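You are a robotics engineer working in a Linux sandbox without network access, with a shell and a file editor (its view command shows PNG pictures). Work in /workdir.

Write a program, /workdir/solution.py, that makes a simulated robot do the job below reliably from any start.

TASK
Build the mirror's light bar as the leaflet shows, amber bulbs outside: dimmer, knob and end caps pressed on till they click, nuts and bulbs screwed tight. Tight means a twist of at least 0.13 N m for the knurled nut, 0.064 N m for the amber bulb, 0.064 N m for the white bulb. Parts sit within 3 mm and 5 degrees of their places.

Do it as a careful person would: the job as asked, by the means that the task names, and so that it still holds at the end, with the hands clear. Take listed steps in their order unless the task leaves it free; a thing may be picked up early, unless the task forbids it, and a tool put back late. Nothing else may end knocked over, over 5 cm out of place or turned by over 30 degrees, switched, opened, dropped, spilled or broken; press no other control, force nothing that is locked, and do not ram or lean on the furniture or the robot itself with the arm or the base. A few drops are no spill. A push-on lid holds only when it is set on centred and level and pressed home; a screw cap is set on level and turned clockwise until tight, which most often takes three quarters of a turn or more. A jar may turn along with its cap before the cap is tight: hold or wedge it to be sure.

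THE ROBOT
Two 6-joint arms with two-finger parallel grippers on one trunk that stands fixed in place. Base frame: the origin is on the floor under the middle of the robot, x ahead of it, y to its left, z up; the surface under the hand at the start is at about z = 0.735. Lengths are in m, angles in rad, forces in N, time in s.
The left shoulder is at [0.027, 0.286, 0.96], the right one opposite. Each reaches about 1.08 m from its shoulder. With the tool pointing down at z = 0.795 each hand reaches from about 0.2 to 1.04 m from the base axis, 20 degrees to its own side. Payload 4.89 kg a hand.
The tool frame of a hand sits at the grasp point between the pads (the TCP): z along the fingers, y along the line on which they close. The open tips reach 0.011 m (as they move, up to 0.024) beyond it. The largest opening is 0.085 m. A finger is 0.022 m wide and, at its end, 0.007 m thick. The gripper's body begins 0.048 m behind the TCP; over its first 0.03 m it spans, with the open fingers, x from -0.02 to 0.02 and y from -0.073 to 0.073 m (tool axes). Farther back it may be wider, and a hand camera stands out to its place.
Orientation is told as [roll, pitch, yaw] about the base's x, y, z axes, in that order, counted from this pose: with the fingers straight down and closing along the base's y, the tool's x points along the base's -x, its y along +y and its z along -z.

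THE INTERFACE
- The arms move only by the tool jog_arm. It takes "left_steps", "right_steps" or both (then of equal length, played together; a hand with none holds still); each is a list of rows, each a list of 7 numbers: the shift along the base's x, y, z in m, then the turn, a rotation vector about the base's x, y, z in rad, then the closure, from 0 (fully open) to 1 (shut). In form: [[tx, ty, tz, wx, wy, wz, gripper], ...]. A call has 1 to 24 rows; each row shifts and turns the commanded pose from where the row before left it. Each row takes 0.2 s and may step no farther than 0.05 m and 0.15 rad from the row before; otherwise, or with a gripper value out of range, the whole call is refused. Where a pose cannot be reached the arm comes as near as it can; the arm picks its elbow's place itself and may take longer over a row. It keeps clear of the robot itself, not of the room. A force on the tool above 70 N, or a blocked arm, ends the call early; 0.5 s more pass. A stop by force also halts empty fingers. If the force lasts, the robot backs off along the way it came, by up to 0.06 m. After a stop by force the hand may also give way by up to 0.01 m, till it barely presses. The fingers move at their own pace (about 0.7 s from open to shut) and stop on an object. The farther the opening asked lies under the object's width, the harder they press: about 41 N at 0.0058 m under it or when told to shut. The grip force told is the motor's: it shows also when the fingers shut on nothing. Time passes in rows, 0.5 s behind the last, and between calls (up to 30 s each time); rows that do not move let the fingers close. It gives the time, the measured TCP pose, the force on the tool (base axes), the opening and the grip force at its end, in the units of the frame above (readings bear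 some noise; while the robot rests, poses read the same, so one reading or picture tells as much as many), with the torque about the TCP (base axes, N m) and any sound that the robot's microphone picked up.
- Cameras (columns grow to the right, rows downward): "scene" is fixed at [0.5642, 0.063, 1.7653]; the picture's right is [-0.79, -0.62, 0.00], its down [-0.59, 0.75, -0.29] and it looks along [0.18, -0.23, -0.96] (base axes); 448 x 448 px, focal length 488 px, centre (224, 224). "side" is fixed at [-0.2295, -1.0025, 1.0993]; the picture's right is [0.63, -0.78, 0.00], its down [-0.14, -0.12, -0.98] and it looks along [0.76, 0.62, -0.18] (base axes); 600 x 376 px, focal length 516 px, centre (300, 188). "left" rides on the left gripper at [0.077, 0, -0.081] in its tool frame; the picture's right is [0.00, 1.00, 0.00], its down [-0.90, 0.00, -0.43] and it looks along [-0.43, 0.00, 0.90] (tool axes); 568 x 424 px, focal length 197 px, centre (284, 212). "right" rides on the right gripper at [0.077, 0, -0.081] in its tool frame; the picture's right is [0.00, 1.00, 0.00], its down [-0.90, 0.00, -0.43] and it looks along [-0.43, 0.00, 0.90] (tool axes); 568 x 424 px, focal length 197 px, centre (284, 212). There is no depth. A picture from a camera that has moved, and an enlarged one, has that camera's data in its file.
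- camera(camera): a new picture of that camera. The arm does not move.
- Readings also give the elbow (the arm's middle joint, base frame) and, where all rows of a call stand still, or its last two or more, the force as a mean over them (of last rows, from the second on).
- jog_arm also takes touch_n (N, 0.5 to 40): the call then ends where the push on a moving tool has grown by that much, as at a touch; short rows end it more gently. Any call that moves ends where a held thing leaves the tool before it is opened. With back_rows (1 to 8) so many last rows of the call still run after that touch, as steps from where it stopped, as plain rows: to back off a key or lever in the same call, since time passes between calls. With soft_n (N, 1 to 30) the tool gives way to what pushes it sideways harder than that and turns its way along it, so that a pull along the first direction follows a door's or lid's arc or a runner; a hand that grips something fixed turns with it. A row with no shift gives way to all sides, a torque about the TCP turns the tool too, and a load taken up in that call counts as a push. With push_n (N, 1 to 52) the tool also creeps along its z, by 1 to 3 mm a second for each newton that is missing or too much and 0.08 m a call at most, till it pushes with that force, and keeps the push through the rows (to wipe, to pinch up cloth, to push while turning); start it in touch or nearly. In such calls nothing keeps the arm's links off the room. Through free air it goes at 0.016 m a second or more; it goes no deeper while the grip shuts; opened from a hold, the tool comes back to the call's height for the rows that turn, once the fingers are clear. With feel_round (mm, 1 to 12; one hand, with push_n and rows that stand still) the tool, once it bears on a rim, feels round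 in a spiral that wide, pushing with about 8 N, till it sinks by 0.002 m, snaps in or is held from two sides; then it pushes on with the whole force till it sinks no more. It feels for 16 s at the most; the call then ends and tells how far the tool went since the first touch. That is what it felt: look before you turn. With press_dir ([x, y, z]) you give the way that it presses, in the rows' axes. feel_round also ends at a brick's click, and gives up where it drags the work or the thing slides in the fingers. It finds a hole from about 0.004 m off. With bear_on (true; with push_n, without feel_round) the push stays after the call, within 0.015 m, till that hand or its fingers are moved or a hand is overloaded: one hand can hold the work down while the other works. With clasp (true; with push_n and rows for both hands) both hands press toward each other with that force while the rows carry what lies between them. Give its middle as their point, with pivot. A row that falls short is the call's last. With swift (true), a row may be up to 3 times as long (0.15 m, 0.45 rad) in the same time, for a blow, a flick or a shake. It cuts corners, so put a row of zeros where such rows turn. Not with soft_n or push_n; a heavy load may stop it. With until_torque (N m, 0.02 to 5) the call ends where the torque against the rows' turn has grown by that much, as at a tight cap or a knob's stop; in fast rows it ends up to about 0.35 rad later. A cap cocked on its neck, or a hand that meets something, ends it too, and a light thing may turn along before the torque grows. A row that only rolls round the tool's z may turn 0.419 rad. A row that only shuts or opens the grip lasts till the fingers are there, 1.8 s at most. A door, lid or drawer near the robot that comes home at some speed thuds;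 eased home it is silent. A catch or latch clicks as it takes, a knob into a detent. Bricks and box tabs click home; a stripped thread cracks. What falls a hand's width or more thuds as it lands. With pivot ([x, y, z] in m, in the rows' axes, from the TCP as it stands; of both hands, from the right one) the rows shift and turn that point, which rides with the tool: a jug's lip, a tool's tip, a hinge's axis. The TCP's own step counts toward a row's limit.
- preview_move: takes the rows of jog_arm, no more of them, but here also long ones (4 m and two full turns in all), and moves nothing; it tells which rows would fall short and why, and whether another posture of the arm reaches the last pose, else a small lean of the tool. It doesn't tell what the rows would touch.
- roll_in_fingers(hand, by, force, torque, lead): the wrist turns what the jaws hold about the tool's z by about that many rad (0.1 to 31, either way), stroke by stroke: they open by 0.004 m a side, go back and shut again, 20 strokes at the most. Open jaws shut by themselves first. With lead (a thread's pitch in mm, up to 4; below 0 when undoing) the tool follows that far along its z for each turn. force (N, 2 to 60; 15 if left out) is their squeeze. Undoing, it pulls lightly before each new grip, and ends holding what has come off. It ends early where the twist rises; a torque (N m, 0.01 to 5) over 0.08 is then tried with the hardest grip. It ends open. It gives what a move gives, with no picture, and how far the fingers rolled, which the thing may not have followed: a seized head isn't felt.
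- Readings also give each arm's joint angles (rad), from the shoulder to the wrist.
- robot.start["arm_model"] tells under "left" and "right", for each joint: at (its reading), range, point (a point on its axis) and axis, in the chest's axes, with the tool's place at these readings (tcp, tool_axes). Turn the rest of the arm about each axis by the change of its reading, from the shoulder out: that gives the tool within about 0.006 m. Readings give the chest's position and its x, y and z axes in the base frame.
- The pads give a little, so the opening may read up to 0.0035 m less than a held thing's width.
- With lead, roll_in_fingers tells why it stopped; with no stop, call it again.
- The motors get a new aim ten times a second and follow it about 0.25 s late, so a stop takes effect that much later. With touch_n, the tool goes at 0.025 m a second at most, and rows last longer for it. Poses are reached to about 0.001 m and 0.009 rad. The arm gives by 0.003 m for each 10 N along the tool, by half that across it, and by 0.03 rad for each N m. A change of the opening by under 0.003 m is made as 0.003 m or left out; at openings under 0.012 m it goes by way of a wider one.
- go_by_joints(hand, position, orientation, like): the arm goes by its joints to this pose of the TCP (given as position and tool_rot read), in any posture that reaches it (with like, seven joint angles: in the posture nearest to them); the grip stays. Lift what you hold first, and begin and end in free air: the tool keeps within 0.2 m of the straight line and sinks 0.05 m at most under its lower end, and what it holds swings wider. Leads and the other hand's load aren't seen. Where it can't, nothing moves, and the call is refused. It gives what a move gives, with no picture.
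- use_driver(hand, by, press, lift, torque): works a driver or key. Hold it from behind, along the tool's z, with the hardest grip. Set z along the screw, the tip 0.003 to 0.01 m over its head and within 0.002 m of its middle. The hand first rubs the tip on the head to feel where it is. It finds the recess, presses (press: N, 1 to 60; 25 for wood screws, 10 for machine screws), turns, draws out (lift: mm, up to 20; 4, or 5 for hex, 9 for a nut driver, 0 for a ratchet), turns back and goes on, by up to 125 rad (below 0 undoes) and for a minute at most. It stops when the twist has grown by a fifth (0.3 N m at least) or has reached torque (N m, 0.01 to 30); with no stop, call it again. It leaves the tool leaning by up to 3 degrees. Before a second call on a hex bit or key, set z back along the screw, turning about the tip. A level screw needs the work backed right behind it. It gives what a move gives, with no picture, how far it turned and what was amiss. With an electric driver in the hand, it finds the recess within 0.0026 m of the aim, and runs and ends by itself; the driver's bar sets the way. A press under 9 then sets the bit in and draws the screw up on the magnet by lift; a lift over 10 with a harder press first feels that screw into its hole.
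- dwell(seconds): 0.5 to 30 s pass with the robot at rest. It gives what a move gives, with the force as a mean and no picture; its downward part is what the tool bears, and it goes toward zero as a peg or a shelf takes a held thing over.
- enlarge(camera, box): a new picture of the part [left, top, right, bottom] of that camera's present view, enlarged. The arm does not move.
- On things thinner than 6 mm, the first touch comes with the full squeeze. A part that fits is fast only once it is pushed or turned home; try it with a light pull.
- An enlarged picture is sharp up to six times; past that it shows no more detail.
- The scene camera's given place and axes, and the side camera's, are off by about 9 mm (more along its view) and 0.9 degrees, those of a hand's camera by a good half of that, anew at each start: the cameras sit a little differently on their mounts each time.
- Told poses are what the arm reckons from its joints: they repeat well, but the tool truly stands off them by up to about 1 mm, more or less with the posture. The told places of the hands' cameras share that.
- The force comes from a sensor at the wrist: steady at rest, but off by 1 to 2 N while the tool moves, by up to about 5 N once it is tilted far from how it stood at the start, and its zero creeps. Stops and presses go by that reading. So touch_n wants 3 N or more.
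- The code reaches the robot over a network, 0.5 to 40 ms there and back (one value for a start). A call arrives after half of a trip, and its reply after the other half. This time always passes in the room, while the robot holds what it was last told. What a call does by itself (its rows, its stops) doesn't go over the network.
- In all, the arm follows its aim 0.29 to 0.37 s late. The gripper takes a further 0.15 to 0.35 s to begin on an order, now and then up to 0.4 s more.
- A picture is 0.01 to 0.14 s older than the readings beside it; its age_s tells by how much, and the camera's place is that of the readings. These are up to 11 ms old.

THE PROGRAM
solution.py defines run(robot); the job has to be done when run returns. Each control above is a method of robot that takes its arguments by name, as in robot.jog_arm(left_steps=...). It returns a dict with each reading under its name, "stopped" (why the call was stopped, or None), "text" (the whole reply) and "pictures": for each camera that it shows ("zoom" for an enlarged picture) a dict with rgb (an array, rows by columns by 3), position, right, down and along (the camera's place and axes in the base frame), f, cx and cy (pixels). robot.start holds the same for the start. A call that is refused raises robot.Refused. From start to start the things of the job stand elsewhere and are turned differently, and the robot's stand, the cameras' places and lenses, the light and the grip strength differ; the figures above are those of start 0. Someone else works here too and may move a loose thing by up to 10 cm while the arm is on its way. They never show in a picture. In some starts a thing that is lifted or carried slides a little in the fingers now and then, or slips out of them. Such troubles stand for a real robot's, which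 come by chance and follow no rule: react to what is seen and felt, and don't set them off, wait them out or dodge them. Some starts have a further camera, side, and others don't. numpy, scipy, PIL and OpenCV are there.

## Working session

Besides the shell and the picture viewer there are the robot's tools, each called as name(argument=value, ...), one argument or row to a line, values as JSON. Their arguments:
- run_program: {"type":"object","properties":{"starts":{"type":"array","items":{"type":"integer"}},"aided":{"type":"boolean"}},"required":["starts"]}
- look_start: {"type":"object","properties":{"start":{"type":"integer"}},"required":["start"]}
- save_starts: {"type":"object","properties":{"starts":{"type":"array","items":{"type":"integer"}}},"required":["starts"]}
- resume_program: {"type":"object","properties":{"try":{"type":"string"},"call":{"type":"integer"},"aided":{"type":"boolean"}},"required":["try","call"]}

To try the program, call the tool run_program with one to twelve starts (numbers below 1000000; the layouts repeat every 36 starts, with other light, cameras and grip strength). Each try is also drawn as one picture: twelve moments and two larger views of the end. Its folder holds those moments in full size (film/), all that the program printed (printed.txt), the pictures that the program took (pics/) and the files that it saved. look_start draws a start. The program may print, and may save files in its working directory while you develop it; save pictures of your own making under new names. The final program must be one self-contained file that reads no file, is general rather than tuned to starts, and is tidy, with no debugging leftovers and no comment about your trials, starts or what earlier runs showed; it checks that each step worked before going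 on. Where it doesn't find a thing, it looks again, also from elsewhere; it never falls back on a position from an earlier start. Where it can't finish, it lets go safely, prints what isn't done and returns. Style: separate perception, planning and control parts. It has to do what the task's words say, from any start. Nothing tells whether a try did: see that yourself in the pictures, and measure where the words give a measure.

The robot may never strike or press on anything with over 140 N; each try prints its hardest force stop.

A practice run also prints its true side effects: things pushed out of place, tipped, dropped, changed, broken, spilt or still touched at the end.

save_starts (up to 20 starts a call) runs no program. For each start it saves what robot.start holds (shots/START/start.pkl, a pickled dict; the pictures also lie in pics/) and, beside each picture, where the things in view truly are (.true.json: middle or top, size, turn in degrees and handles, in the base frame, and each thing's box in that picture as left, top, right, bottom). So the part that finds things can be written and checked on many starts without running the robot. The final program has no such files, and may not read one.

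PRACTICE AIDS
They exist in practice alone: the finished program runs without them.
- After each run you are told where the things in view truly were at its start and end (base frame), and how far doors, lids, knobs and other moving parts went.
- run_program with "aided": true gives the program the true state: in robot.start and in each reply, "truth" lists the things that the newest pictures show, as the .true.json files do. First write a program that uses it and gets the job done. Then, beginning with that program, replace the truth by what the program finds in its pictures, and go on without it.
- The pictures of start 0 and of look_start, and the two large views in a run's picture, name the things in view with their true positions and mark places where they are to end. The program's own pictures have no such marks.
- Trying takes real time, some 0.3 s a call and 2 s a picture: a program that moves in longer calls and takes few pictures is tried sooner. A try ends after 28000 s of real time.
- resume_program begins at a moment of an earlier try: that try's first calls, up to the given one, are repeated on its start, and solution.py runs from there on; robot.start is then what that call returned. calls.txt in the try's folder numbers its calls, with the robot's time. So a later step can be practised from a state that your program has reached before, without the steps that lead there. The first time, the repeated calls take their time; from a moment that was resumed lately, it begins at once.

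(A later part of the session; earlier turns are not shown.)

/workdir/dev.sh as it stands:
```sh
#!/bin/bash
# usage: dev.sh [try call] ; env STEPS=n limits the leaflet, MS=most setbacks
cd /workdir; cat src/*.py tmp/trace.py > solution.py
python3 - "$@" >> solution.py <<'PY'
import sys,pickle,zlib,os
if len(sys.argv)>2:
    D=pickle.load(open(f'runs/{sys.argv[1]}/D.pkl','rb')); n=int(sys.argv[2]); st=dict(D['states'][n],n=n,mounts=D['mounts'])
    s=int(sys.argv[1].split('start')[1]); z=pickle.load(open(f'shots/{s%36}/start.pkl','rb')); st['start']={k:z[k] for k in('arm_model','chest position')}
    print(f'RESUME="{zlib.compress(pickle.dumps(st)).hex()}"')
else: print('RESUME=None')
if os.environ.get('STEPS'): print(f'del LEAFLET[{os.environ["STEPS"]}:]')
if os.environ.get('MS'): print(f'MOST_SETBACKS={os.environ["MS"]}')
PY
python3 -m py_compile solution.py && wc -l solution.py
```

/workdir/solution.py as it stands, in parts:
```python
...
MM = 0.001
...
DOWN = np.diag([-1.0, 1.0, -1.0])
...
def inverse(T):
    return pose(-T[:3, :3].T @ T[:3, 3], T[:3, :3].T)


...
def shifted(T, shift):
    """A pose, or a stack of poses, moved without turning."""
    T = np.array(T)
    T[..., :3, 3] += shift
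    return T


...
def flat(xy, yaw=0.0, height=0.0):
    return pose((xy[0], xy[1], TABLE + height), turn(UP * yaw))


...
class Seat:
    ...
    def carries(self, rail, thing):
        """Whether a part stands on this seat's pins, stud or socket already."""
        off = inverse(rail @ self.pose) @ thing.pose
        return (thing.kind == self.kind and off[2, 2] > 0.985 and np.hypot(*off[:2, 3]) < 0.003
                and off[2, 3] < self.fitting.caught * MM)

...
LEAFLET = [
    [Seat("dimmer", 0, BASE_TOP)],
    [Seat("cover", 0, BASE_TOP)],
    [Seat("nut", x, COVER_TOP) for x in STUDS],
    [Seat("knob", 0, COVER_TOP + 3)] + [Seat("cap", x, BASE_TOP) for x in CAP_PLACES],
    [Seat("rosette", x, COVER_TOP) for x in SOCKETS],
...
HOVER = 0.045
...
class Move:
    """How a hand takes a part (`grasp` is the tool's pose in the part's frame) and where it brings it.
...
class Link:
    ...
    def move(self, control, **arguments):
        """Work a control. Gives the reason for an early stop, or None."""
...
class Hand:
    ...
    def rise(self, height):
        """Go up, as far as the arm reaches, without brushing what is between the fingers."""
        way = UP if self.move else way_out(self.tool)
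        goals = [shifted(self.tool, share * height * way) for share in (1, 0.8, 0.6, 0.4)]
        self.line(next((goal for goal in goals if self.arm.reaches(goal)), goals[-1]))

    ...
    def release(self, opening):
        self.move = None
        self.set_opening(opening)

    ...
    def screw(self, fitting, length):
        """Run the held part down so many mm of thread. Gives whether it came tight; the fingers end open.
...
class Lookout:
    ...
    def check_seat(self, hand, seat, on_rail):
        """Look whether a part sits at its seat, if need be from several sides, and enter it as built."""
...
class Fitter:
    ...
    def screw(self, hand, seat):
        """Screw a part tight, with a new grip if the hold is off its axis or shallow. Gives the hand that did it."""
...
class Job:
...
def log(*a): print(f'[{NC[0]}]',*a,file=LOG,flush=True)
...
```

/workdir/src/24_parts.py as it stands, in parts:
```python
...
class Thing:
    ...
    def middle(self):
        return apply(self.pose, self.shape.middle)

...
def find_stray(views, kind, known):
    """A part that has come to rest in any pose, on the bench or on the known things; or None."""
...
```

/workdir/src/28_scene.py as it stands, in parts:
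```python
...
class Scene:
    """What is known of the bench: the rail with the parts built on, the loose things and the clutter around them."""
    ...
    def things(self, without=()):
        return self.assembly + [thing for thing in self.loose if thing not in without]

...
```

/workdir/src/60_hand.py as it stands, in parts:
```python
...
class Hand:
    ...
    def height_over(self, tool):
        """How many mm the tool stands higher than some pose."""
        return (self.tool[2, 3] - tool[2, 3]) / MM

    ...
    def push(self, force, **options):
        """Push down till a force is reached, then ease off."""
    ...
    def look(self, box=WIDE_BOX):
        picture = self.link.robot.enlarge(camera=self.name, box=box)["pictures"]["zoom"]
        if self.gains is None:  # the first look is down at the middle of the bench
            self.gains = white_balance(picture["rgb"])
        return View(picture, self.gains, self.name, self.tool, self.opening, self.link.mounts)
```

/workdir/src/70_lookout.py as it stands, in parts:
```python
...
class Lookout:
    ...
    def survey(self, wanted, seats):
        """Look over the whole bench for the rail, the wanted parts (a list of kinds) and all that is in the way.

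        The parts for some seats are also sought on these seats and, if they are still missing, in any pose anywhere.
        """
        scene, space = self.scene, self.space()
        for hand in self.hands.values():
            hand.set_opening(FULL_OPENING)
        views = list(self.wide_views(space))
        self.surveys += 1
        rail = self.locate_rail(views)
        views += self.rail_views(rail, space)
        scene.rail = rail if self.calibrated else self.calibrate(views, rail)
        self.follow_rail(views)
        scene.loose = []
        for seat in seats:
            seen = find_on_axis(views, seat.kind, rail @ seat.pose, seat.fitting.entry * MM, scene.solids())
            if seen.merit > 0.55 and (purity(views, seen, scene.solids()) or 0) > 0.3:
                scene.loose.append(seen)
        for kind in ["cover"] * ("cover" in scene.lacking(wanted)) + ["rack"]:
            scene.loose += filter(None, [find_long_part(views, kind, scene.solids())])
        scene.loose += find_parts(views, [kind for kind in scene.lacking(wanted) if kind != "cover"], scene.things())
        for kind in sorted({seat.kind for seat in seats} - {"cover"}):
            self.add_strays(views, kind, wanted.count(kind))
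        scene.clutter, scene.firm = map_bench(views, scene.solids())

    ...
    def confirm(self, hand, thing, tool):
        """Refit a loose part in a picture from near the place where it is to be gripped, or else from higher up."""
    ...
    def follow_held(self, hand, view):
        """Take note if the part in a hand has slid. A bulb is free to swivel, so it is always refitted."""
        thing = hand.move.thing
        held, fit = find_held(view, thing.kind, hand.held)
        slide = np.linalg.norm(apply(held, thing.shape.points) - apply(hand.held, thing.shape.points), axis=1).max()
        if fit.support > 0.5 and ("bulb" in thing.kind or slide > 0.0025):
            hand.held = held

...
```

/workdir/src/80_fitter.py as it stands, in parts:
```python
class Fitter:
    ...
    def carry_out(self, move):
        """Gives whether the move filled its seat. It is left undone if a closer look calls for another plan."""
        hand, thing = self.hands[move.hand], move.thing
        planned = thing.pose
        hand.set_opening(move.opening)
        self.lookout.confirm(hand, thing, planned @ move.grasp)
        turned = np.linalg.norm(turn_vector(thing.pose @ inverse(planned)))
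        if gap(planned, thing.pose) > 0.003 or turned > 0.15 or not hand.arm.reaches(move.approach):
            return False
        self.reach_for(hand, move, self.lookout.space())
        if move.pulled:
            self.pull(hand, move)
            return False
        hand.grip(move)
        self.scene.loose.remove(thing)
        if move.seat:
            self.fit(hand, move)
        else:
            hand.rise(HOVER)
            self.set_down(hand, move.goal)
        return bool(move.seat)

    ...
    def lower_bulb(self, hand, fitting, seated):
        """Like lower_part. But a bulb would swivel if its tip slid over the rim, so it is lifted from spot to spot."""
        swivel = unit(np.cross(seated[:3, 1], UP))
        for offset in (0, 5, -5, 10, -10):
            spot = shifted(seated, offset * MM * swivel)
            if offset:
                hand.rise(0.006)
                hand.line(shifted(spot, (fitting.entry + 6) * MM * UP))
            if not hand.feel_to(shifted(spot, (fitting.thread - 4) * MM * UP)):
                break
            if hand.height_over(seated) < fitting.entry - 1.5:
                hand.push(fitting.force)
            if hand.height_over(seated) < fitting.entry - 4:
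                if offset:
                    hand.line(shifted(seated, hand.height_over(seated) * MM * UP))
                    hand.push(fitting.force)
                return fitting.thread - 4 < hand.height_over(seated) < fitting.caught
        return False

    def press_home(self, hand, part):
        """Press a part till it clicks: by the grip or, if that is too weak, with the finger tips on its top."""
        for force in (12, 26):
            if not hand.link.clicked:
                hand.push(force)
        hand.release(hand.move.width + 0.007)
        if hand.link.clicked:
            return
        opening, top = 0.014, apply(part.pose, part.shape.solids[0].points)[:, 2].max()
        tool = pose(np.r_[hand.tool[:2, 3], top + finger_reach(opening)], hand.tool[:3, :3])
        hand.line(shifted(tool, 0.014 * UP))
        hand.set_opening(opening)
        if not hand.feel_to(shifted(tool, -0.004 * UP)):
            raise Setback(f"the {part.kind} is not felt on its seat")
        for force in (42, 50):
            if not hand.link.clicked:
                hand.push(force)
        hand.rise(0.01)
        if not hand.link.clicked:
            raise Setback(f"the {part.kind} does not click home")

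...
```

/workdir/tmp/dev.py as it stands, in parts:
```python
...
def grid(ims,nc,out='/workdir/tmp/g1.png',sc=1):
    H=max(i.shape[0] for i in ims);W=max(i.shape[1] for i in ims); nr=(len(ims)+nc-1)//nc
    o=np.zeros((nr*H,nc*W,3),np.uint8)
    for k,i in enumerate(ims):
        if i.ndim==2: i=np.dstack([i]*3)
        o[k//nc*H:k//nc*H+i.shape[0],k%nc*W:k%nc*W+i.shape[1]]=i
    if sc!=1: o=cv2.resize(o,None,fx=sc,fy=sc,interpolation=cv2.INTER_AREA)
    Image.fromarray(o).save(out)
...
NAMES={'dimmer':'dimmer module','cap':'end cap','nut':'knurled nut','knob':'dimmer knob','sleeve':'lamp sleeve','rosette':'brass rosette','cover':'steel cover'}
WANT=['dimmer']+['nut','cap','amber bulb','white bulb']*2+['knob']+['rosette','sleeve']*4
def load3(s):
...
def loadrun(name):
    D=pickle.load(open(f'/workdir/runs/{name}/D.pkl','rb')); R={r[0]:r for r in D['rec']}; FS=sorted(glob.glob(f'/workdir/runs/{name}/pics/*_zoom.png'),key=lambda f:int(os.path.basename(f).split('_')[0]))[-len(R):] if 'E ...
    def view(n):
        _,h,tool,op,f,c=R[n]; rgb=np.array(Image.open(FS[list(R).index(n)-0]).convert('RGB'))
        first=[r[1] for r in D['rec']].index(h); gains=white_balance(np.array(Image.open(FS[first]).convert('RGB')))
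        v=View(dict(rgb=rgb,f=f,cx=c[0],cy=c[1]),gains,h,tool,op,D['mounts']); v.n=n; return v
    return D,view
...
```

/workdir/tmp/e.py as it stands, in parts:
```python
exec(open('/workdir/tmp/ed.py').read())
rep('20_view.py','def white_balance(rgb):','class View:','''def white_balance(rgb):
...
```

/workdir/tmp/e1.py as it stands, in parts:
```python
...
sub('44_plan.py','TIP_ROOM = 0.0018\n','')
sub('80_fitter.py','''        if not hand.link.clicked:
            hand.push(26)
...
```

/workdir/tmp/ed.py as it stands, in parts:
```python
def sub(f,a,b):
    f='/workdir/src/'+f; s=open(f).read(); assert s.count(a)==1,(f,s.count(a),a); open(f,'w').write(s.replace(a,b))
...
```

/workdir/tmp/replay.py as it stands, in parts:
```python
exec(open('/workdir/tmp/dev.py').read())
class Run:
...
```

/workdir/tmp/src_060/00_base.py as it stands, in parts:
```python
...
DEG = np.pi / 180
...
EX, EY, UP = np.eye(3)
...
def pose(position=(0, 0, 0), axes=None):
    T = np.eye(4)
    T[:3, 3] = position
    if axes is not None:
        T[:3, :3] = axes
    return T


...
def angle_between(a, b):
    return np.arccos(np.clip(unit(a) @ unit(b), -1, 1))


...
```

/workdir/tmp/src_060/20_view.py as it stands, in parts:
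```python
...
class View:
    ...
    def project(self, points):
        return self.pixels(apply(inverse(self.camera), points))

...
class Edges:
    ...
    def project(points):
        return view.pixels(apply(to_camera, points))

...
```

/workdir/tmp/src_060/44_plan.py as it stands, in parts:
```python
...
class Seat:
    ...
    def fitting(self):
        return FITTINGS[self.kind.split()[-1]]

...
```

resume_program(
  try="060_start203",
  call=110,
)

```text
start 203: the program ran to its end; ended at 1024 s after 196 calls; force stops 0; side effects: none; picture: runs/066_start203/film.png
truly, at the start (base frame, m): lamp rail middle [0.74, -0.115, 0.77], turned -93.0 degrees; steel cover middle [0.83, -0.125, 0.748], turned 89.0 degrees; brass rosette middle [0.597, 0.115, 0.74], turned -70.0 degrees; lamp sleeve middle [0.607, -0.45, 0.746], turned 95.0 degrees; brass rosette middle [0.643, 0.037, 0.74], turned -86.0 degrees; lamp sleeve middle [0.714, -0.422, 0.746], turned 83.0 degrees; brass rosette middle [0.586, -0.048, 0.74], turned -64.0 degrees; lamp sleeve middle [0.903, -0.248, 0.746], turned -119.0 degrees; brass rosette middle [0.571, -0.141, 0.74], turned 156.0 degrees; lamp sleeve middle [0.646, -0.142, 0.746], turned -31.0 degrees; dimmer module middle [0.63, -0.387, 0.75], turned -108.0 degrees; knurled nut middle [0.643, -0.258, 0.743], turned -141.0 degrees; end cap middle [0.938, -0.158, 0.743], turned 27.0 degrees; knurled nut middle [0.574, -0.28, 0.743], turned 59.0 degrees; end cap middle [0.798, -0.412, 0.743], turned -150.0 degrees; dimmer knob middle [0.889, -0.379, 0.743], turned 160.0 degrees
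truly, at the end (base frame, m): lamp rail middle [0.739, -0.113, 0.77], turned -93.0 degrees; steel cover middle [0.74, -0.112, 0.763], turned 87.0 degrees; brass rosette middle [0.597, 0.115, 0.74], turned -70.0 degrees; lamp sleeve middle [0.607, -0.45, 0.746], turned 95.0 degrees; brass rosette middle [0.679, 0.095, 0.74], turned -83.0 degrees; lamp sleeve middle [0.714, -0.422, 0.746], turned 83.0 degrees; brass rosette middle [0.586, -0.048, 0.74], turned -64.0 degrees; lamp sleeve middle [0.903, -0.248, 0.746], turned -119.0 degrees; brass rosette middle [0.571, -0.141, 0.74], turned 156.0 degrees; lamp sleeve middle [0.646, -0.142, 0.746], turned -31.0 degrees; dimmer module middle [0.74, -0.113, 0.77], turned 87.0 degrees; knurled nut middle [0.734, -0.208, 0.784], turned 145.0 degrees; end cap middle [0.938, -0.158, 0.743], turned 27.0 degrees; knurled nut middle [0.744, -0.018, 0.784], turned 78.0 degrees; end cap middle [0.798, -0.412, 0.743], turned -150.0 degrees; dimmer knob middle [0.889, -0.379, 0.743], turned 160.0 degrees
Setback: the nut is not between the fingers.
The light bar is built.
```

```bash
cd /workdir; d=$(ls -d runs/*_start203 | tail -1); grep "MOVE\|SETB\|part\|STRAY\|SURV\|inserted\|seated\|torque asked\|opening" $d/log.txt | cut -c1-170 | head -70
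```

```text
[158]   seated? [-0.1  0.5 11.9 -0.1 -0.  -0. ] 0.03
[158]   seated? [ 0.2 -0.2  7.9  0.   0.  -0. ] 0.03
[158]   STRAY nut ([0.6867, 0.3236, 0.7447], [-0.2, -0.69, 0.7], 0.49)
[158] SURVEY 188s [0.7404, -0.1137] 87.5 2 2 rac:0.67 nut:0.57 nut:0.52
[158] MOVE 189s nut right at [0.602, -0.317] tilt 45,45 cost 4.5 -> [0.658, -0.07]
[161]   part nut [ 1.9  0.9 -0.   0.   0.  -2. ] merit 0.34 sup 0.33
[161]   part nut [ 1.9  0.9 -0.   0.   0.  -2. ] merit 0.34 sup 0.33
[161]   part nut [-1.4 -1.  -0.  -0.   0.   5.4] merit 0.37 sup 0.45
[161] MOVE 205s nut right at [0.601, -0.318] tilt 45,45 cost 4.5 -> [0.658, -0.07]
[163]   part nut [-1.9  1.8 -0.  -0.   0.   1.3] merit 0.48 sup 0.69
[163]   part nut [ 1.1 -0.6 -0.  -0.   0.   8. ] merit 0.46 sup 0.69
[166]   opening -1.4 force 29.8
[174] MOVE 224s nut left at [0.658, -0.07] tilt 0,0 cost 0.1 -> the nut at +95 mm
[179]   part nut [ 2.6  1.4 -0.  -0.  -0.  -0.4] merit 0.70 sup 1.00
[179] MOVE 241s nut left at [0.661, -0.069] tilt 45,45 cost 9.2 -> [0.584, 0.016]
[181]   part nut [-2.2 -1.1 -0.1  0.   0.  -1.5] merit 0.70 sup 0.94
[184]   opening -1.4 force 29.6
[185] SETBACK the nut is not between the fingers
[228]   seated? [ 0.2  0.3  8.  -0.1  0.   0. ] 0.05
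[228]   seated? [ 0.2 -0.2  8.   0.   0.  -0. ] 0.04
[228]   STRAY nut ([0.6877, 0.3178, 0.7444], [-0.18, 0.72, 0.67], 0.47)
[228] SURVEY 338s [0.7405, -0.1136] 87.5 2 2 rac:0.71 nut:0.58 nut:0.51
[228] MOVE 348s nut right at [0.655, -0.066] tilt 45,45 cost 9.7 -> [0.834, -0.022]
[231]   part nut [-1.4  3.  -0.   0.  -0.  -0.1] merit 0.70 sup 0.95
[231] MOVE 369s nut right at [0.653, -0.063] tilt 45,45 cost 9.7 -> [0.834, -0.022]
[233]   part nut [-0.1 -1.6  0.  -0.  -0.   0.2] merit 0.68 sup 0.91
[236]   opening -1.4 force 29.2
[243] MOVE 385s nut left at [0.834, -0.014] tilt 45,45 cost 5.1 -> [0.666, -0.02]
[247]   part nut [ 0.6  0.3 -0.  -0.  -0.  -2.1] merit 0.58 sup 0.26
[250]   opening -1.4 force 29.7
[258] MOVE 400s nut left at [0.666, -0.02] tilt 0,0 cost 0.1 -> the nut at +95 mm
[261]   part nut [ 0.2 -0.2 -0.  -0.  -0.   0.1] merit 0.64 sup 0.15
[264]   opening -1.4 force 30.3
[271]   inserted True [-0.5  0.4  4.7  0.4  0.2  0.1]
[277]     l {'by': 0.5, 'force': 20, 'torque': 0.18, 'lead': 0.8} z 68.4 F [-0.7 -0.5  0.1] op 0.0279  the twist at the wrist rose to the torque asked for fingers rolled=
[280]   seated? [-0.  -0.1 -0.1 -0.  -0.   0. ] 0.97
[280] MOVE 515s nut right at [0.644, -0.257] tilt 0,0 cost 0.1 -> the nut at -95 mm
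[285]   part nut [ 0.1 -1.4 -0.  -0.  -0.   0.4] merit 0.75 sup 1.00
[288]   opening -0.1 force 21.3
[295]   inserted True [-0.2  0.1  7.1  0.   0.2 -0.1]
[301]   opening -0.1 force 30.4
[310]     r {'by': 0.5, 'force': 20, 'torque': 0.18, 'lead': 0.8} z 69.3 F [-0.2  0.   1. ] op 0.0279  the twist at the wrist rose to the torque asked for fingers rolled=
[313]   seated? [-0.  -0.  -0.3 -0.1  0.   0. ] 1.00
```

```bash
cd /workdir && python3 - <<'EOF'
exec(open('tmp/ed.py').read())
sub('80_fitter.py','''            if hand.height_over(seated) < fitting.entry - 1.5:
                hand.push(fitting.force)
            if hand.height_over(seated) < fitting.entry - 4:
                if offset:
''','''            on_rim = hand.height_over(seated) > fitting.entry - 4
            if hand.height_over(seated) < fitting.entry - 1.5:
                hand.push(fitting.force)
            if hand.height_over(seated) < fitting.entry - 4:
                if on_rim and self.swivelled(hand):
                    break
                if offset:
''')
sub('80_fitter.py','''    def press_home(self''','''    def swivelled(self, hand):
        """Look whether the held bulb leans too far to have its tip in the socket below it."""
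        self.lookout.follow_held(hand, hand.look())
        return angle_between((hand.tool @ hand.held)[:3, 2], UP) > 13 * DEG

    def press_home(self''')
EOF
cat > tmp/a65.py <<'EOF'
exec(open('/workdir/tmp/dev.py').read())
D,view=loadrun('065_start238'); ns=[r[0] for r in D['rec'] if 762<r[0]<=803]; V=[view(n) for n in ns]
def d(t): return t and (t.kind,t.middle.round(4).tolist(),t.pose[:3,2].round(2).tolist(),round(float(t.merit),2),round(float(t.evidence),2))
st=D['states'][803]; sc=Scene(); sc.rail=st['rail']; sc.built=[Thing(*a) for a in st['built']]; sc.loose=[Thing(*a) for a in st['loose']]
ims=[]
for v in V:
    c=v.project(np.array([[0.82,-0.23,0.76]]))[0].astype(int)
    if 0<c[0]<568 and 0<c[1]<424:
        im=np.pad(v.rgb,((90,90),(90,90),(0,0)))[c[1]:c[1]+180,c[0]:c[0]+180]; im=cv2.resize(im,(300,300)); cv2.putText(im,str(v.n),(3,14),0,0.5,(255,0,0),2); ims.append(im)
grid(ims,5)
_ra=refit_around
def refit_around(*k):
    t=_ra(*k); print(d(t)); return t
_b=blobs
def blobs(*k):
    r=_b(*k); print('blobs',np.round(r,3).tolist()); return r
print('STRAY',d(find_stray(V,'amber bulb',sc.things())))
EOF
time python3 tmp/a65.py
```

```text
blobs [[0.688, 0.376, 0.743], [1.04, -0.236, 0.761], [1.104, 0.068, 0.761], [1.106, 0.068, 0.761], [1.108, 0.068, 0.761], [1.108, 0.07, 0.761]]
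blobs [[0.688, 0.376, 0.743], [1.04, -0.236, 0.761], [1.104, 0.068, 0.761], [1.106, 0.068, 0.761], [1.108, 0.068, 0.761], [1.108, 0.07, 0.761]]
('amber bulb', [0.7005, 0.3742, 0.7432], [-0.18, -0.94, 0.28], 0.09, 0.0)
('amber bulb', [1.0481, -0.2457, 0.753], [-0.29, 0.18, -0.94], 0.19, 0.0)
('amber bulb', [1.1052, 0.0644, 0.7504], [0.52, 0.58, -0.63], 0.1, 0.0)
('amber bulb', [1.1024, 0.063, 0.7545], [0.52, 0.59, -0.62], 0.11, 0.0)
('amber bulb', [1.0985, 0.0628, 0.7576], [0.52, 0.6, -0.61], 0.13, 0.0)
('amber bulb', [1.1042, 0.0645, 0.751], [0.49, 0.62, -0.61], 0.09, 0.0)
('amber bulb', [0.7005, 0.3742, 0.7432], [-0.18, -0.94, 0.28], 0.09, 0.0)
('amber bulb', [1.0481, -0.2457, 0.753], [-0.29, 0.18, -0.94], 0.19, 0.0)
('amber bulb', [1.1052, 0.0644, 0.7504], [0.52, 0.58, -0.63], 0.1, 0.0)
('amber bulb', [1.1024, 0.063, 0.7545], [0.52, 0.59, -0.62], 0.11, 0.0)
('amber bulb', [1.0985, 0.0628, 0.7576], [0.52, 0.6, -0.61], 0.13, 0.0)
('amber bulb', [1.1042, 0.0645, 0.751], [0.49, 0.62, -0.61], 0.09, 0.0)
STRAY None
real	0m28.431s
user	0m28.510s
sys	0m0.685s
```

View /workdir/tmp/g1.png

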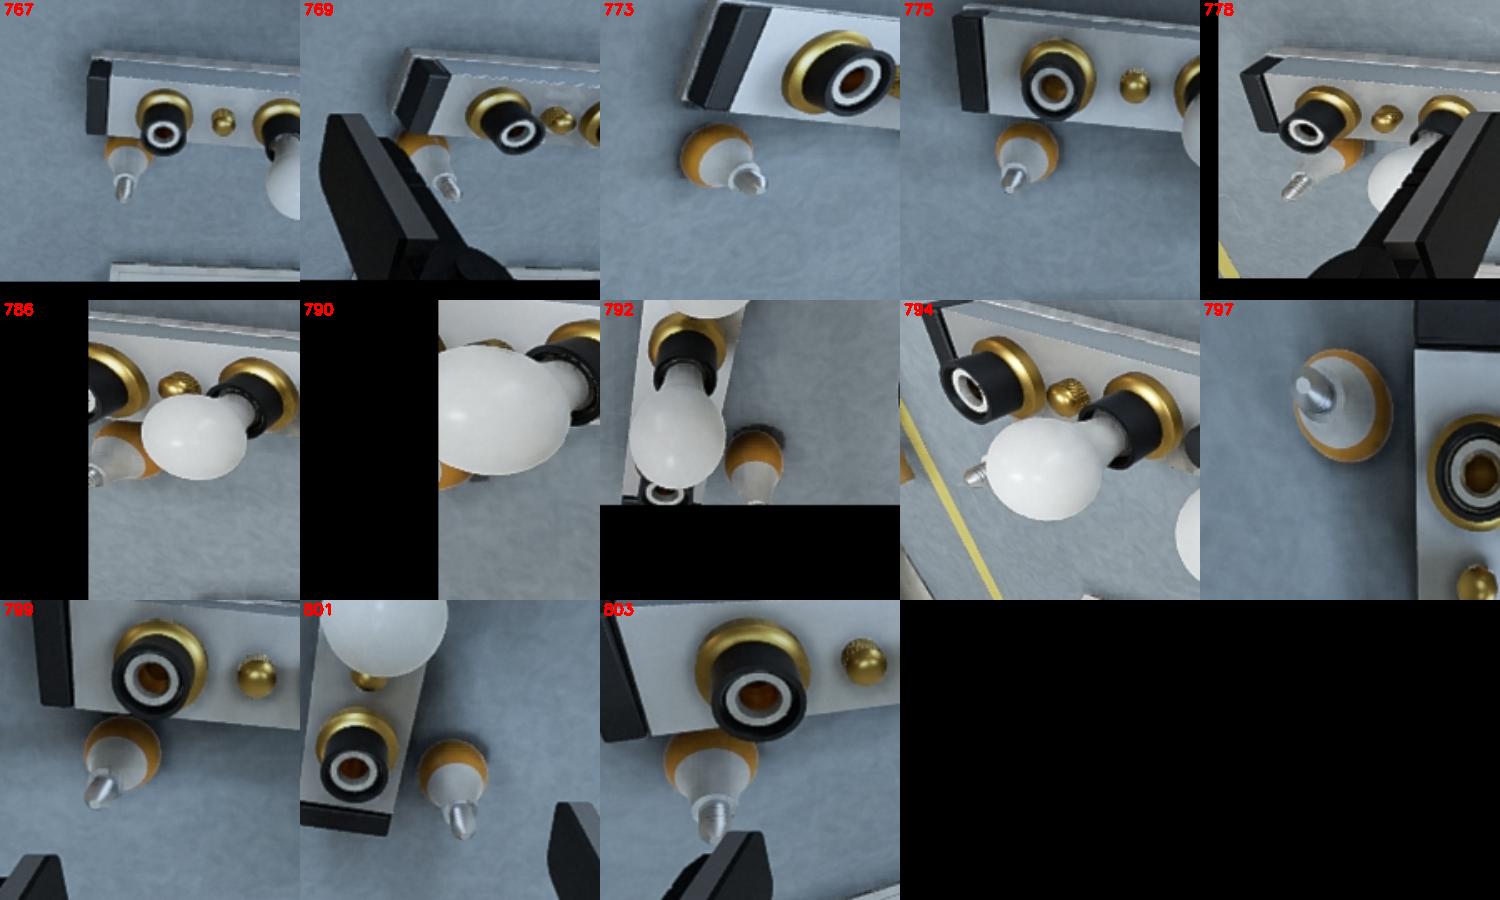

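```bash
cd /workdir && ./dev.sh 060_start238 612 && cat >> solution.py <<'EOF'
def _run(robot):
    job=Job(robot); JOB[0]=job; hand=job.hands['right']; seat=LEAFLET[6][2]; sc=job.scene
    sc.rail=flat((0.7735,-0.0768),86.4*DEG)
    part=Thing(seat.kind, shifted(sc.rail @ seat.pose, 8.4*MM*UP))
    hand.move=Move(part,'right',inverse(part.pose)@hand.tool,0.044,0.058,0); hand.held=pose((0,0,0.0),DOWN)
    log('swivelled',job.fitter.swivelled(hand)); hand.held=pose((0,0,0.0),DOWN)
    hand=job.fitter.screw(hand,seat)
    hand.release(0.06); hand.rise(HOVER); job.lookout.check_seat(hand,seat,seat.pose)
EOF
```

```text
2584 solution.py
```

resume_program(
  try="060_start238",
  call=612,
)

```text
start 238: the program ran to its end; ended at 2143 s after 41 calls; force stops 0; side effects: none; picture: runs/067_start238/film.png
truly, at the start (base frame, m): lamp rail middle [0.778, -0.077, 0.77], turned -94.0 degrees; steel cover middle [0.882, -0.074, 0.748], turned -91.0 degrees; brass rosette middle [0.69, 0.169, 0.74], turned 8.0 degrees; lamp sleeve middle [0.59, -0.433, 0.746], turned -146.0 degrees; brass rosette middle [0.609, 0.082, 0.74], turned 99.0 degrees; lamp sleeve middle [0.585, -0.207, 0.746], turned 99.0 degrees; brass rosette middle [0.587, 0.006, 0.74], turned -18.0 degrees; lamp sleeve middle [0.786, -0.389, 0.746], turned -112.0 degrees; brass rosette middle [0.593, -0.111, 0.74], turned 11.0 degrees; lamp sleeve middle [0.657, -0.185, 0.746], turned 15.0 degrees; dimmer module middle [0.592, -0.307, 0.75], turned 164.0 degrees; knurled nut middle [0.636, -0.252, 0.743], turned 30.0 degrees; end cap middle [0.902, 0.171, 0.743], turned -85.0 degrees; knurled nut middle [0.697, -0.071, 0.743], turned 138.0 degrees; end cap middle [0.908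, -0.368, 0.743], turned -8.0 degrees; dimmer knob middle [0.696, -0.354, 0.743], turned 117.0 degrees
truly, at the end (base frame, m): lamp rail middle [0.775, -0.073, 0.77], turned -94.0 degrees; steel cover middle [0.775, -0.073, 0.763], turned -94.0 degrees; brass rosette middle [0.778, -0.026, 0.781], turned 38.0 degrees; lamp sleeve middle [0.765, -0.215, 0.797], turned 165.0 degrees; brass rosette middle [0.785, 0.069, 0.781], turned 93.0 degrees; lamp sleeve middle [0.778, -0.026, 0.797], turned -160.0 degrees; brass rosette middle [0.771, -0.12, 0.781], turned -68.0 degrees; lamp sleeve middle [0.771, -0.12, 0.797], turned -49.0 degrees; brass rosette middle [0.765, -0.215, 0.781], turned 75.0 degrees; lamp sleeve middle [0.784, 0.069, 0.797], turned -110.0 degrees; knurled nut middle [0.768, -0.168, 0.784], turned 122.0 degrees; end cap middle [0.788, 0.124, 0.764], turned 86.0 degrees; knurled nut middle [0.781, 0.021, 0.784], turned -12.0 degrees; end cap middle [0.761, -0.27, 0.764], turned -94.0 degrees; dimmer knob middle [0.775, -0.073, 0.787], turned 56.0 degrees; amber bulb middle [0.784, 0.069, 0.827], turned -140.0 degrees
```

```bash
cd /workdir; d=$(ls -d runs/*_start238 | tail -1); cut -c1-190 $d/log.txt | awk 'NR<6||NR>18'
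```

```text
[613]   held white bulb fit [ 0.2 -0.5 -2.3  1.2  0.1 -0.5] sup 0.34 n 48 spread [0.5 0.2 0.7 1.5 1.5 2.2]
[613] swivelled False
[614]     r {'by': 16.210618092523337, 'force': 8, 'torque': 0.1, 'lead': 2.8} z 127.7 F [-1.1 -0.5  0. ] op 0.0647   fingers rolled=16.214 strokes=7
[615]     r {'by': 0.5, 'force': 8, 'torque': 0.1, 'lead': 2.8} z 127.6 F [-1.4 -0.9 -0.1] op 0.0647   fingers rolled=0.506 strokes=1
[616]     r {'by': 0.5, 'force': 8, 'torque': 0.1, 'lead': 2.8} z 126.6 F [-1.  -0.6  0. ] op 0.0647   fingers rolled=0.506 strokes=1
[630]     r {'by': 0.5, 'force': 8, 'torque': 0.1, 'lead': 2.8} z 127.5 F [-0.7 -0.5 -0.3] op 0.0653   fingers rolled=0.506 strokes=1
[631]     r {'by': 0.5, 'force': 8, 'torque': 0.1, 'lead': 2.8} z 127.2 F [-0.8 -0.4 -0.5] op 0.0653   fingers rolled=0.506 strokes=1
[632]     r {'by': 0.5, 'force': 8, 'torque': 0.1, 'lead': 2.8} z 127.5 F [-0.5 -0.6 -0.6] op 0.066   fingers rolled=0.506 strokes=1
[633]     r {'by': 0.5, 'force': 8, 'torque': 0.1, 'lead': 2.8} z 127.1 F [-0.7 -0.8 -0.2] op 0.0647   fingers rolled=0.506 strokes=1
[633]   grip err [  -4.3    2.6    0.4   -0.9   -0.7 -123.6]
[634]   opening 0.6 force 33.4
[635]     r {'touch_n': 4.0} z 134.4 F [-2.9 -0.1 -0.1] op 0.0446  TOUCH stopped in row 4 (right hand)=the force on the tool changed by as much as was asked; the commanded pose now lies on t
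[635]     feel err [-0.1  0.2 -3.1  0.  -0.1  0.1]
[636]     r {'touch_n': 4.0} z 134.4 F [-2.3 -0.1 -0.2] op 0.0446  TOUCH stopped in row 2 (right hand)=the force on the tool changed by as much as was asked; the commanded pose now lies on t
[636]     feel err [ 0.   0.2 15.7  0.  -0.1  0.1]
[637]     r {'push_n': 8} z 134.4 F [-5.5 -3.2  9.2] op 0.0446  
[638]     eased z 134.4 [-3.4 -1.3  3.9]
[639]     r {'by': 13.742223864702723, 'force': 8, 'torque': 0.1, 'lead': 2.8} z 128.7 F [-0.7 -0.3 -0.3] op 0.0647   fingers rolled=13.736 strokes=6
[640]     r {'by': 0.5, 'force': 8, 'torque': 0.1, 'lead': 2.8} z 128.7 F [-0.2 -1.  -0.5] op 0.0647   fingers rolled=0.506 strokes=1
[641]     r {'by': 0.5, 'force': 8, 'torque': 0.1, 'lead': 2.8} z 128.8 F [-0.6 -0.8 -0.3] op 0.0647   fingers rolled=0.506 strokes=1
[642]     r {'by': 0.5, 'force': 8, 'torque': 0.1, 'lead': 2.8} z 128.9 F [-0.5 -0.7  0. ] op 0.0647   fingers rolled=0.506 strokes=1
[643]     r {'by': 0.5, 'force': 8, 'torque': 0.1, 'lead': 2.8} z 128.9 F [-0.5 -0.4 -0.3] op 0.0647   fingers rolled=0.506 strokes=1
[644]     r {'by': 0.5, 'force': 8, 'torque': 0.1, 'lead': 2.8} z 129.0 F [-0.4 -0.8  0. ] op 0.0647   fingers rolled=0.506 strokes=1
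[645]     r {'by': 0.5, 'force': 8, 'torque': 0.1, 'lead': 2.8} z 129.1 F [-0.5 -0.7 -0.1] op 0.0647   fingers rolled=0.506 strokes=1
[646]     r {'by': 0.5, 'force': 8, 'torque': 0.1, 'lead': 2.8} z 129.4 F [-0.6 -0.1 -0.1] op 0.0647   fingers rolled=0.506 strokes=1
[647]     r {'by': 0.5, 'force': 8, 'torque': 0.1, 'lead': 2.8} z 129.4 F [-0.5 -0.6 -0.5] op 0.0647   fingers rolled=0.506 strokes=1
[648]     r {'by': 0.5, 'force': 8, 'torque': 0.1, 'lead': 2.8} z 129.9 F [-0.3 -0.4 -0.1] op 0.0653   fingers rolled=0.506 strokes=1
[649]     r {'by': 0.5, 'force': 8, 'torque': 0.1, 'lead': 2.8} z 129.8 F [-0.6 -0.6 -0.3] op 0.0644  the twist at the wrist rose to the torque asked for fingers rolled=0.14 strokes=2
[653]   rail True [1.4 2.3 0.3] -0.48 sup 0.80 n 259 [0.12 0.17]
[653]   seated? [ 0.6  0.2  3.8  0.  -0.  -0. ] 0.94
[653] END 313s
```

```bash
cd /workdir && python3 - <<'EOF'
exec(open('tmp/ed.py').read())
sub('80_fitter.py','''        self.lookout.confirm(hand, thing, planned @ move.grasp)
''','''        if not (move.seat and move.seat.carries(self.scene.rail, thing)):
            self.lookout.confirm(hand, thing, planned @ move.grasp)
''')
sub('70_lookout.py','''The parts for some seats are also sought on these seats and, if they are still missing, in any pose anywhere.''','''The parts for some seats are also sought on these seats and, if need be, in any pose anywhere.''')
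EOF
./build.sh; awk 'length>120' solution.py; python3 -m pyflakes solution.py 2>/dev/null; diff tmp/solution_final_060.py solution.py | grep -c '^[<>]'; cp solution.py tmp/solution_final_068.py
```

```text
2493 solution.py
137
```

run_program(
  starts=[78,79,81,82,108,109],
)

```text
start 78: the program ran to its end; ended at 2176 s after 671 calls; force stops 0; side effects: none; picture: runs/068_start78/film.png
truly, at the start (base frame, m): lamp rail middle [0.718, -0.116, 0.77], turned -88.0 degrees; steel cover middle [0.841, -0.114, 0.748], turned -83.0 degrees; brass rosette middle [0.611, 0.041, 0.74], turned 114.0 degrees; lamp sleeve middle [0.762, -0.428, 0.746], turned 76.0 degrees; brass rosette middle [0.632, -0.069, 0.74], turned -164.0 degrees; lamp sleeve middle [0.517, -0.503, 0.746], turned 40.0 degrees; brass rosette middle [0.548, -0.094, 0.74], turned 139.0 degrees; lamp sleeve middle [0.541, -0.391, 0.746], turned -141.0 degrees; brass rosette middle [0.593, -0.173, 0.74], turned -11.0 degrees; lamp sleeve middle [0.606, -0.296, 0.746], turned 175.0 degrees; dimmer module middle [0.671, -0.413, 0.75], turned 15.0 degrees; knurled nut middle [0.645, -0.342, 0.743], turned -95.0 degrees; end cap middle [0.831, 0.127, 0.749], turned -71.0 degrees; knurled nut middle [0.813, -0.446, 0.743], turned -4.0 degrees; end cap middle [0.58, -0.237, 0.743], turned -97.0 degrees; dimmer knob middle [0.767, -0.374, 0.743], turned -161.0 degrees
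truly, at the end (base frame, m): lamp rail middle [0.72, -0.116, 0.77], turned -88.0 degrees; steel cover middle [0.72, -0.116, 0.763], turned -88.0 degrees; brass rosette middle [0.716, 0.027, 0.781], turned 70.0 degrees; lamp sleeve middle [0.721, -0.163, 0.797], turned 63.0 degrees; brass rosette middle [0.718, -0.068, 0.781], turned -26.0 degrees; lamp sleeve middle [0.724, -0.258, 0.797], turned 86.0 degrees; brass rosette middle [0.721, -0.163, 0.781], turned 98.0 degrees; lamp sleeve middle [0.718, -0.068, 0.797], turned -4.0 degrees; brass rosette middle [0.723, -0.258, 0.781], turned -127.0 degrees; lamp sleeve middle [0.715, 0.027, 0.797], turned 137.0 degrees; dimmer module middle [0.72, -0.116, 0.77], turned 92.0 degrees; knurled nut middle [0.717, -0.021, 0.784], turned -115.0 degrees; end cap middle [0.714, 0.081, 0.764], turned 92.0 degrees; knurled nut middle [0.722, -0.211, 0.784], turned -135.0 degrees; end cap middle [0.725, -0.313, 0.764], turned 91.0 degrees; dimmer knob middle [0.72, -0.116, 0.787], turned -147.0 degrees
Setback: the dimmer is not between the fingers.
Setback: the cover is not between the fingers.
Setback: the white bulb is not where it was.
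The light bar is built.

start 79: the program ran to its end; ended at 1741 s after 541 calls; force stops 0; side effects: none; picture: runs/068_start79/film.png
truly, at the start (base frame, m): lamp rail middle [0.756, -0.22, 0.77], turned 85.0 degrees; steel cover middle [0.885, -0.163, 0.748], turned 88.0 degrees; brass rosette middle [0.644, 0.011, 0.74], turned -89.0 degrees; lamp sleeve middle [0.624, -0.081, 0.746], turned -69.0 degrees; brass rosette middle [0.566, 0.041, 0.74], turned 84.0 degrees; lamp sleeve middle [0.583, -0.38, 0.746], turned 173.0 degrees; brass rosette middle [0.588, -0.216, 0.74], turned -119.0 degrees; lamp sleeve middle [0.751, -0.489, 0.746], turned 8.0 degrees; brass rosette middle [0.739, 0.031, 0.74], turned -169.0 degrees; lamp sleeve middle [0.891, -0.432, 0.746], turned 148.0 degrees; dimmer module middle [0.634, -0.299, 0.75], turned 133.0 degrees; knurled nut middle [0.579, -0.547, 0.743], turned 0.0 degrees; end cap middle [0.778, 0.207, 0.743], turned -77.0 degrees; knurled nut middle [0.836, -0.405, 0.743], turned 57.0 degrees; end cap middle [0.649, -0.379, 0.743], turned 67.0 degrees; dimmer knob middle [0.958, -0.462, 0.743], turned 112.0 degrees
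truly, at the end (base frame, m): lamp rail middle [0.757, -0.219, 0.77], turned 84.0 degrees; steel cover middle [0.758, -0.219, 0.763], turned 84.0 degrees; brass rosette middle [0.752, -0.266, 0.781], turned -123.0 degrees; lamp sleeve middle [0.771, -0.077, 0.797], turned -139.0 degrees; brass rosette middle [0.77, -0.077, 0.781], turned 47.0 degrees; lamp sleeve middle [0.761, -0.171, 0.797], turned 169.0 degrees; brass rosette middle [0.743, -0.361, 0.781], turned -18.0 degrees; lamp sleeve middle [0.743, -0.36, 0.797], turned 109.0 degrees; brass rosette middle [0.761, -0.171, 0.781], turned 153.0 degrees; lamp sleeve middle [0.752, -0.266, 0.797], turned 81.0 degrees; dimmer module middle [0.758, -0.219, 0.77], turned 85.0 degrees; knurled nut middle [0.748, -0.313, 0.784], turned 11.0 degrees; end cap middle [0.776, -0.022, 0.764], turned -95.0 degrees; knurled nut middle [0.766, -0.124, 0.784], turned 179.0 degrees; end cap middle [0.738, -0.415, 0.764], turned -96.0 degrees; dimmer knob middle [0.758, -0.219, 0.787], turned -155.0 degrees
The light bar is built.

start 81: the program ran to its end; ended at 1844 s after 553 calls; force stops 0; side effects: none; picture: runs/068_start81/film.png
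truly, at the start (base frame, m): lamp rail middle [0.837, -0.08, 0.77], turned -88.0 degrees; steel cover middle [0.92, -0.06, 0.748], turned -90.0 degrees; brass rosette middle [0.697, 0.121, 0.74], turned 149.0 degrees; lamp sleeve middle [0.942, -0.374, 0.746], turned -89.0 degrees; brass rosette middle [0.616, 0.167, 0.74], turned -40.0 degrees; lamp sleeve middle [0.779, -0.354, 0.746], turned 66.0 degrees; brass rosette middle [0.696, 0.029, 0.74], turned 158.0 degrees; lamp sleeve middle [0.743, -0.278, 0.746], turned 9.0 degrees; brass rosette middle [0.646, -0.043, 0.74], turned 88.0 degrees; lamp sleeve middle [0.648, -0.426, 0.746], turned 162.0 degrees; dimmer module middle [0.657, -0.116, 0.75], turned -78.0 degrees; knurled nut middle [0.715, -0.197, 0.743], turned -80.0 degrees; end cap middle [0.894, 0.304, 0.743], turned -28.0 degrees; knurled nut middle [0.653, -0.348, 0.743], turned 12.0 degrees; end cap middle [0.953, -0.292, 0.743], turned -67.0 degrees; dimmer knob middle [0.739, -0.156, 0.743], turned -12.0 degrees
truly, at the end (base frame, m): lamp rail middle [0.839, -0.08, 0.77], turned -89.0 degrees; steel cover middle [0.839, -0.079, 0.763], turned -89.0 degrees; brass rosette middle [0.838, -0.033, 0.781], turned 155.0 degrees; lamp sleeve middle [0.84, -0.127, 0.797], turned 48.0 degrees; brass rosette middle [0.836, 0.063, 0.781], turned -147.0 degrees; lamp sleeve middle [0.839, -0.032, 0.797], turned -176.0 degrees; brass rosette middle [0.84, -0.127, 0.781], turned 123.0 degrees; lamp sleeve middle [0.836, 0.062, 0.797], turned -67.0 degrees; brass rosette middle [0.841, -0.222, 0.781], turned -1.0 degrees; lamp sleeve middle [0.841, -0.222, 0.797], turned -92.0 degrees; dimmer module middle [0.84, -0.08, 0.77], turned -89.0 degrees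; knurled nut middle [0.838, 0.015, 0.784], turned -84.0 degrees; end cap middle [0.836, 0.117, 0.764], turned 91.0 degrees; knurled nut middle [0.841, -0.175, 0.784], turned 41.0 degrees; end cap middle [0.842, -0.277, 0.764], turned 90.0 degrees; dimmer knob middle [0.84, -0.08, 0.787], turned 2.0 degrees
The light bar is built.

start 82: the program ran to its end; ended at 1984 s after 590 calls; force stops 0; side effects: none; picture: runs/068_start82/film.png
truly, at the start (base frame, m): lamp rail middle [0.827, -0.113, 0.77], turned 89.0 degrees; steel cover middle [0.96, -0.176, 0.748], turned -90.0 degrees; brass rosette middle [0.724, 0.042, 0.74], turned 54.0 degrees; lamp sleeve middle [0.626, -0.298, 0.746], turned -90.0 degrees; brass rosette middle [0.604, -0.032, 0.74], turned -133.0 degrees; lamp sleeve middle [0.637, -0.472, 0.746], turned -58.0 degrees; brass rosette middle [0.685, -0.07, 0.74], turned -116.0 degrees; lamp sleeve middle [1.023, -0.491, 0.746], turned 95.0 degrees; brass rosette middle [0.743, -0.228, 0.74], turned -93.0 degrees; lamp sleeve middle [0.822, -0.428, 0.746], turned -20.0 degrees; dimmer module middle [0.906, -0.451, 0.75], turned 57.0 degrees; knurled nut middle [0.648, -0.382, 0.743], turned -70.0 degrees; end cap middle [0.945, 0.07, 0.749], turned -100.0 degrees; knurled nut middle [0.691, -0.265, 0.743], turned 76.0 degrees; end cap middle [0.734, -0.461, 0.743], turned 113.0 degrees; dimmer knob middle [0.75, -0.31, 0.743], turned -103.0 degrees
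truly, at the end (base frame, m): lamp rail middle [0.828, -0.108, 0.77], turned 89.0 degrees; steel cover middle [0.828, -0.108, 0.763], turned -91.0 degrees; brass rosette middle [0.831, 0.034, 0.781], turned 54.0 degrees; lamp sleeve middle [0.83, 0.035, 0.797], turned -146.0 degrees; brass rosette middle [0.829, -0.061, 0.781], turned 77.0 degrees; lamp sleeve middle [0.827, -0.156, 0.797], turned -32.0 degrees; brass rosette middle [0.827, -0.155, 0.781], turned 110.0 degrees; lamp sleeve middle [0.824, -0.25, 0.797], turned -172.0 degrees; brass rosette middle [0.824, -0.25, 0.781], turned 177.0 degrees; lamp sleeve middle [0.829, -0.06, 0.797], turned -64.0 degrees; dimmer module middle [0.828, -0.108, 0.77], turned 88.0 degrees; knurled nut middle [0.826, -0.203, 0.784], turned 22.0 degrees; end cap middle [0.824, -0.306, 0.764], turned 89.0 degrees; knurled nut middle [0.83, -0.013, 0.784], turned -152.0 degrees; end cap middle [0.832, 0.089, 0.764], turned 89.0 degrees; dimmer knob middle [0.828, -0.108, 0.787], turned -167.0 degrees
The light bar is built.

start 108: the program ran to its end; ended at 1984 s after 592 calls; force stops 0; side effects: none; picture: runs/068_start108/film.png
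truly, at the start (base frame, m): lamp rail middle [0.805, -0.26, 0.77], turned -90.0 degrees; steel cover middle [0.92, -0.298, 0.748], turned -92.0 degrees; brass rosette middle [0.637, -0.137, 0.74], turned 7.0 degrees; lamp sleeve middle [0.703, -0.562, 0.746], turned 63.0 degrees; brass rosette middle [0.721, -0.115, 0.74], turned 135.0 degrees; lamp sleeve middle [0.764, -0.551, 0.746], turned -94.0 degrees; brass rosette middle [0.618, -0.38, 0.74], turned -166.0 degrees; lamp sleeve middle [0.898, -0.526, 0.746], turned -148.0 degrees; brass rosette middle [0.699, -0.307, 0.74], turned 88.0 degrees; lamp sleeve middle [0.971, -0.539, 0.746], turned 34.0 degrees; dimmer module middle [0.653, -0.228, 0.75], turned 168.0 degrees; knurled nut middle [0.731, -0.502, 0.743], turned 33.0 degrees; end cap middle [0.656, -0.049, 0.743], turned 87.0 degrees; knurled nut middle [0.666, -0.485, 0.743], turned 22.0 degrees; end cap middle [0.61, -0.459, 0.743], turned -178.0 degrees; dimmer knob middle [0.698, -0.427, 0.743], turned 48.0 degrees
truly, at the end (base frame, m): lamp rail middle [0.804, -0.263, 0.77], turned -91.0 degrees; steel cover middle [0.805, -0.263, 0.763], turned -91.0 degrees; brass rosette middle [0.805, -0.215, 0.781], turned 108.0 degrees; lamp sleeve middle [0.801, -0.406, 0.797], turned 16.0 degrees; brass rosette middle [0.807, -0.121, 0.781], turned -179.0 degrees; lamp sleeve middle [0.803, -0.31, 0.797], turned -56.0 degrees; brass rosette middle [0.801, -0.405, 0.781], turned -48.0 degrees; lamp sleeve middle [0.807, -0.12, 0.797], turned -3.0 degrees; brass rosette middle [0.802, -0.311, 0.781], turned -126.0 degrees; lamp sleeve middle [0.805, -0.216, 0.797], turned 33.0 degrees; dimmer module middle [0.804, -0.263, 0.77], turned 89.0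 degrees; knurled nut middle [0.802, -0.358, 0.784], turned 8.0 degrees; end cap middle [0.808, -0.066, 0.764], turned -91.0 degrees; knurled nut middle [0.806, -0.168, 0.784], turned 82.0 degrees; end cap middle [0.8, -0.461, 0.764], turned 90.0 degrees; dimmer knob middle [0.804, -0.264, 0.787], turned 138.0 degrees
Setback: the dimmer is not where it was.
The light bar is built.

start 109: the program ran to its end; ended at 1899 s after 582 calls; force stops 0; side effects: none; picture: runs/068_start109/film.png
truly, at the start (base frame, m): lamp rail middle [0.805, -0.16, 0.77], turned -90.0 degrees; steel cover middle [0.9, -0.252, 0.748], turned 88.0 degrees; brass rosette middle [0.731, 0.052, 0.74], turned -100.0 degrees; lamp sleeve middle [0.62, -0.548, 0.746], turned 131.0 degrees; brass rosette middle [0.602, 0.036, 0.74], turned -55.0 degrees; lamp sleeve middle [0.999, -0.471, 0.746], turned 159.0 degrees; brass rosette middle [0.728, -0.111, 0.74], turned -154.0 degrees; lamp sleeve middle [0.642, -0.415, 0.746], turned 78.0 degrees; brass rosette middle [0.639, -0.181, 0.74], turned 140.0 degrees; lamp sleeve middle [0.719, -0.285, 0.746], turned -61.0 degrees; dimmer module middle [0.734, -0.026, 0.75], turned 76.0 degrees; knurled nut middle [0.7, -0.189, 0.743], turned 116.0 degrees; end cap middle [1.036, 0.103, 0.743], turned -170.0 degrees; knurled nut middle [0.703, -0.418, 0.743], turned -113.0 degrees; end cap middle [0.708, -0.492, 0.743], turned -67.0 degrees; dimmer knob middle [0.783, -0.425, 0.743], turned -163.0 degrees
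truly, at the end (base frame, m): lamp rail middle [0.804, -0.158, 0.77], turned -90.0 degrees; steel cover middle [0.805, -0.157, 0.763], turned 90.0 degrees; brass rosette middle [0.805, -0.016, 0.781], turned -10.0 degrees; lamp sleeve middle [0.803, -0.3, 0.797], turned 128.0 degrees; brass rosette middle [0.804, -0.11, 0.781], turned -144.0 degrees; lamp sleeve middle [0.804, -0.205, 0.797], turned 157.0 degrees; brass rosette middle [0.804, -0.206, 0.781], turned -62.0 degrees; lamp sleeve middle [0.805, -0.11, 0.797], turned 94.0 degrees; brass rosette middle [0.803, -0.3, 0.781], turned 125.0 degrees; lamp sleeve middle [0.805, -0.015, 0.797], turned -43.0 degrees; dimmer module middle [0.805, -0.158, 0.77], turned 90.0 degrees; knurled nut middle [0.805, -0.063, 0.784], turned 134.0 degrees; end cap middle [0.804, -0.356, 0.764], turned 90.0 degrees; knurled nut middle [0.804, -0.253, 0.784], turned -13.0 degrees; end cap middle [0.805, 0.039, 0.764], turned 90.0 degrees; dimmer knob middle [0.805, -0.158, 0.787], turned -148.0 degrees
The light bar is built.
```

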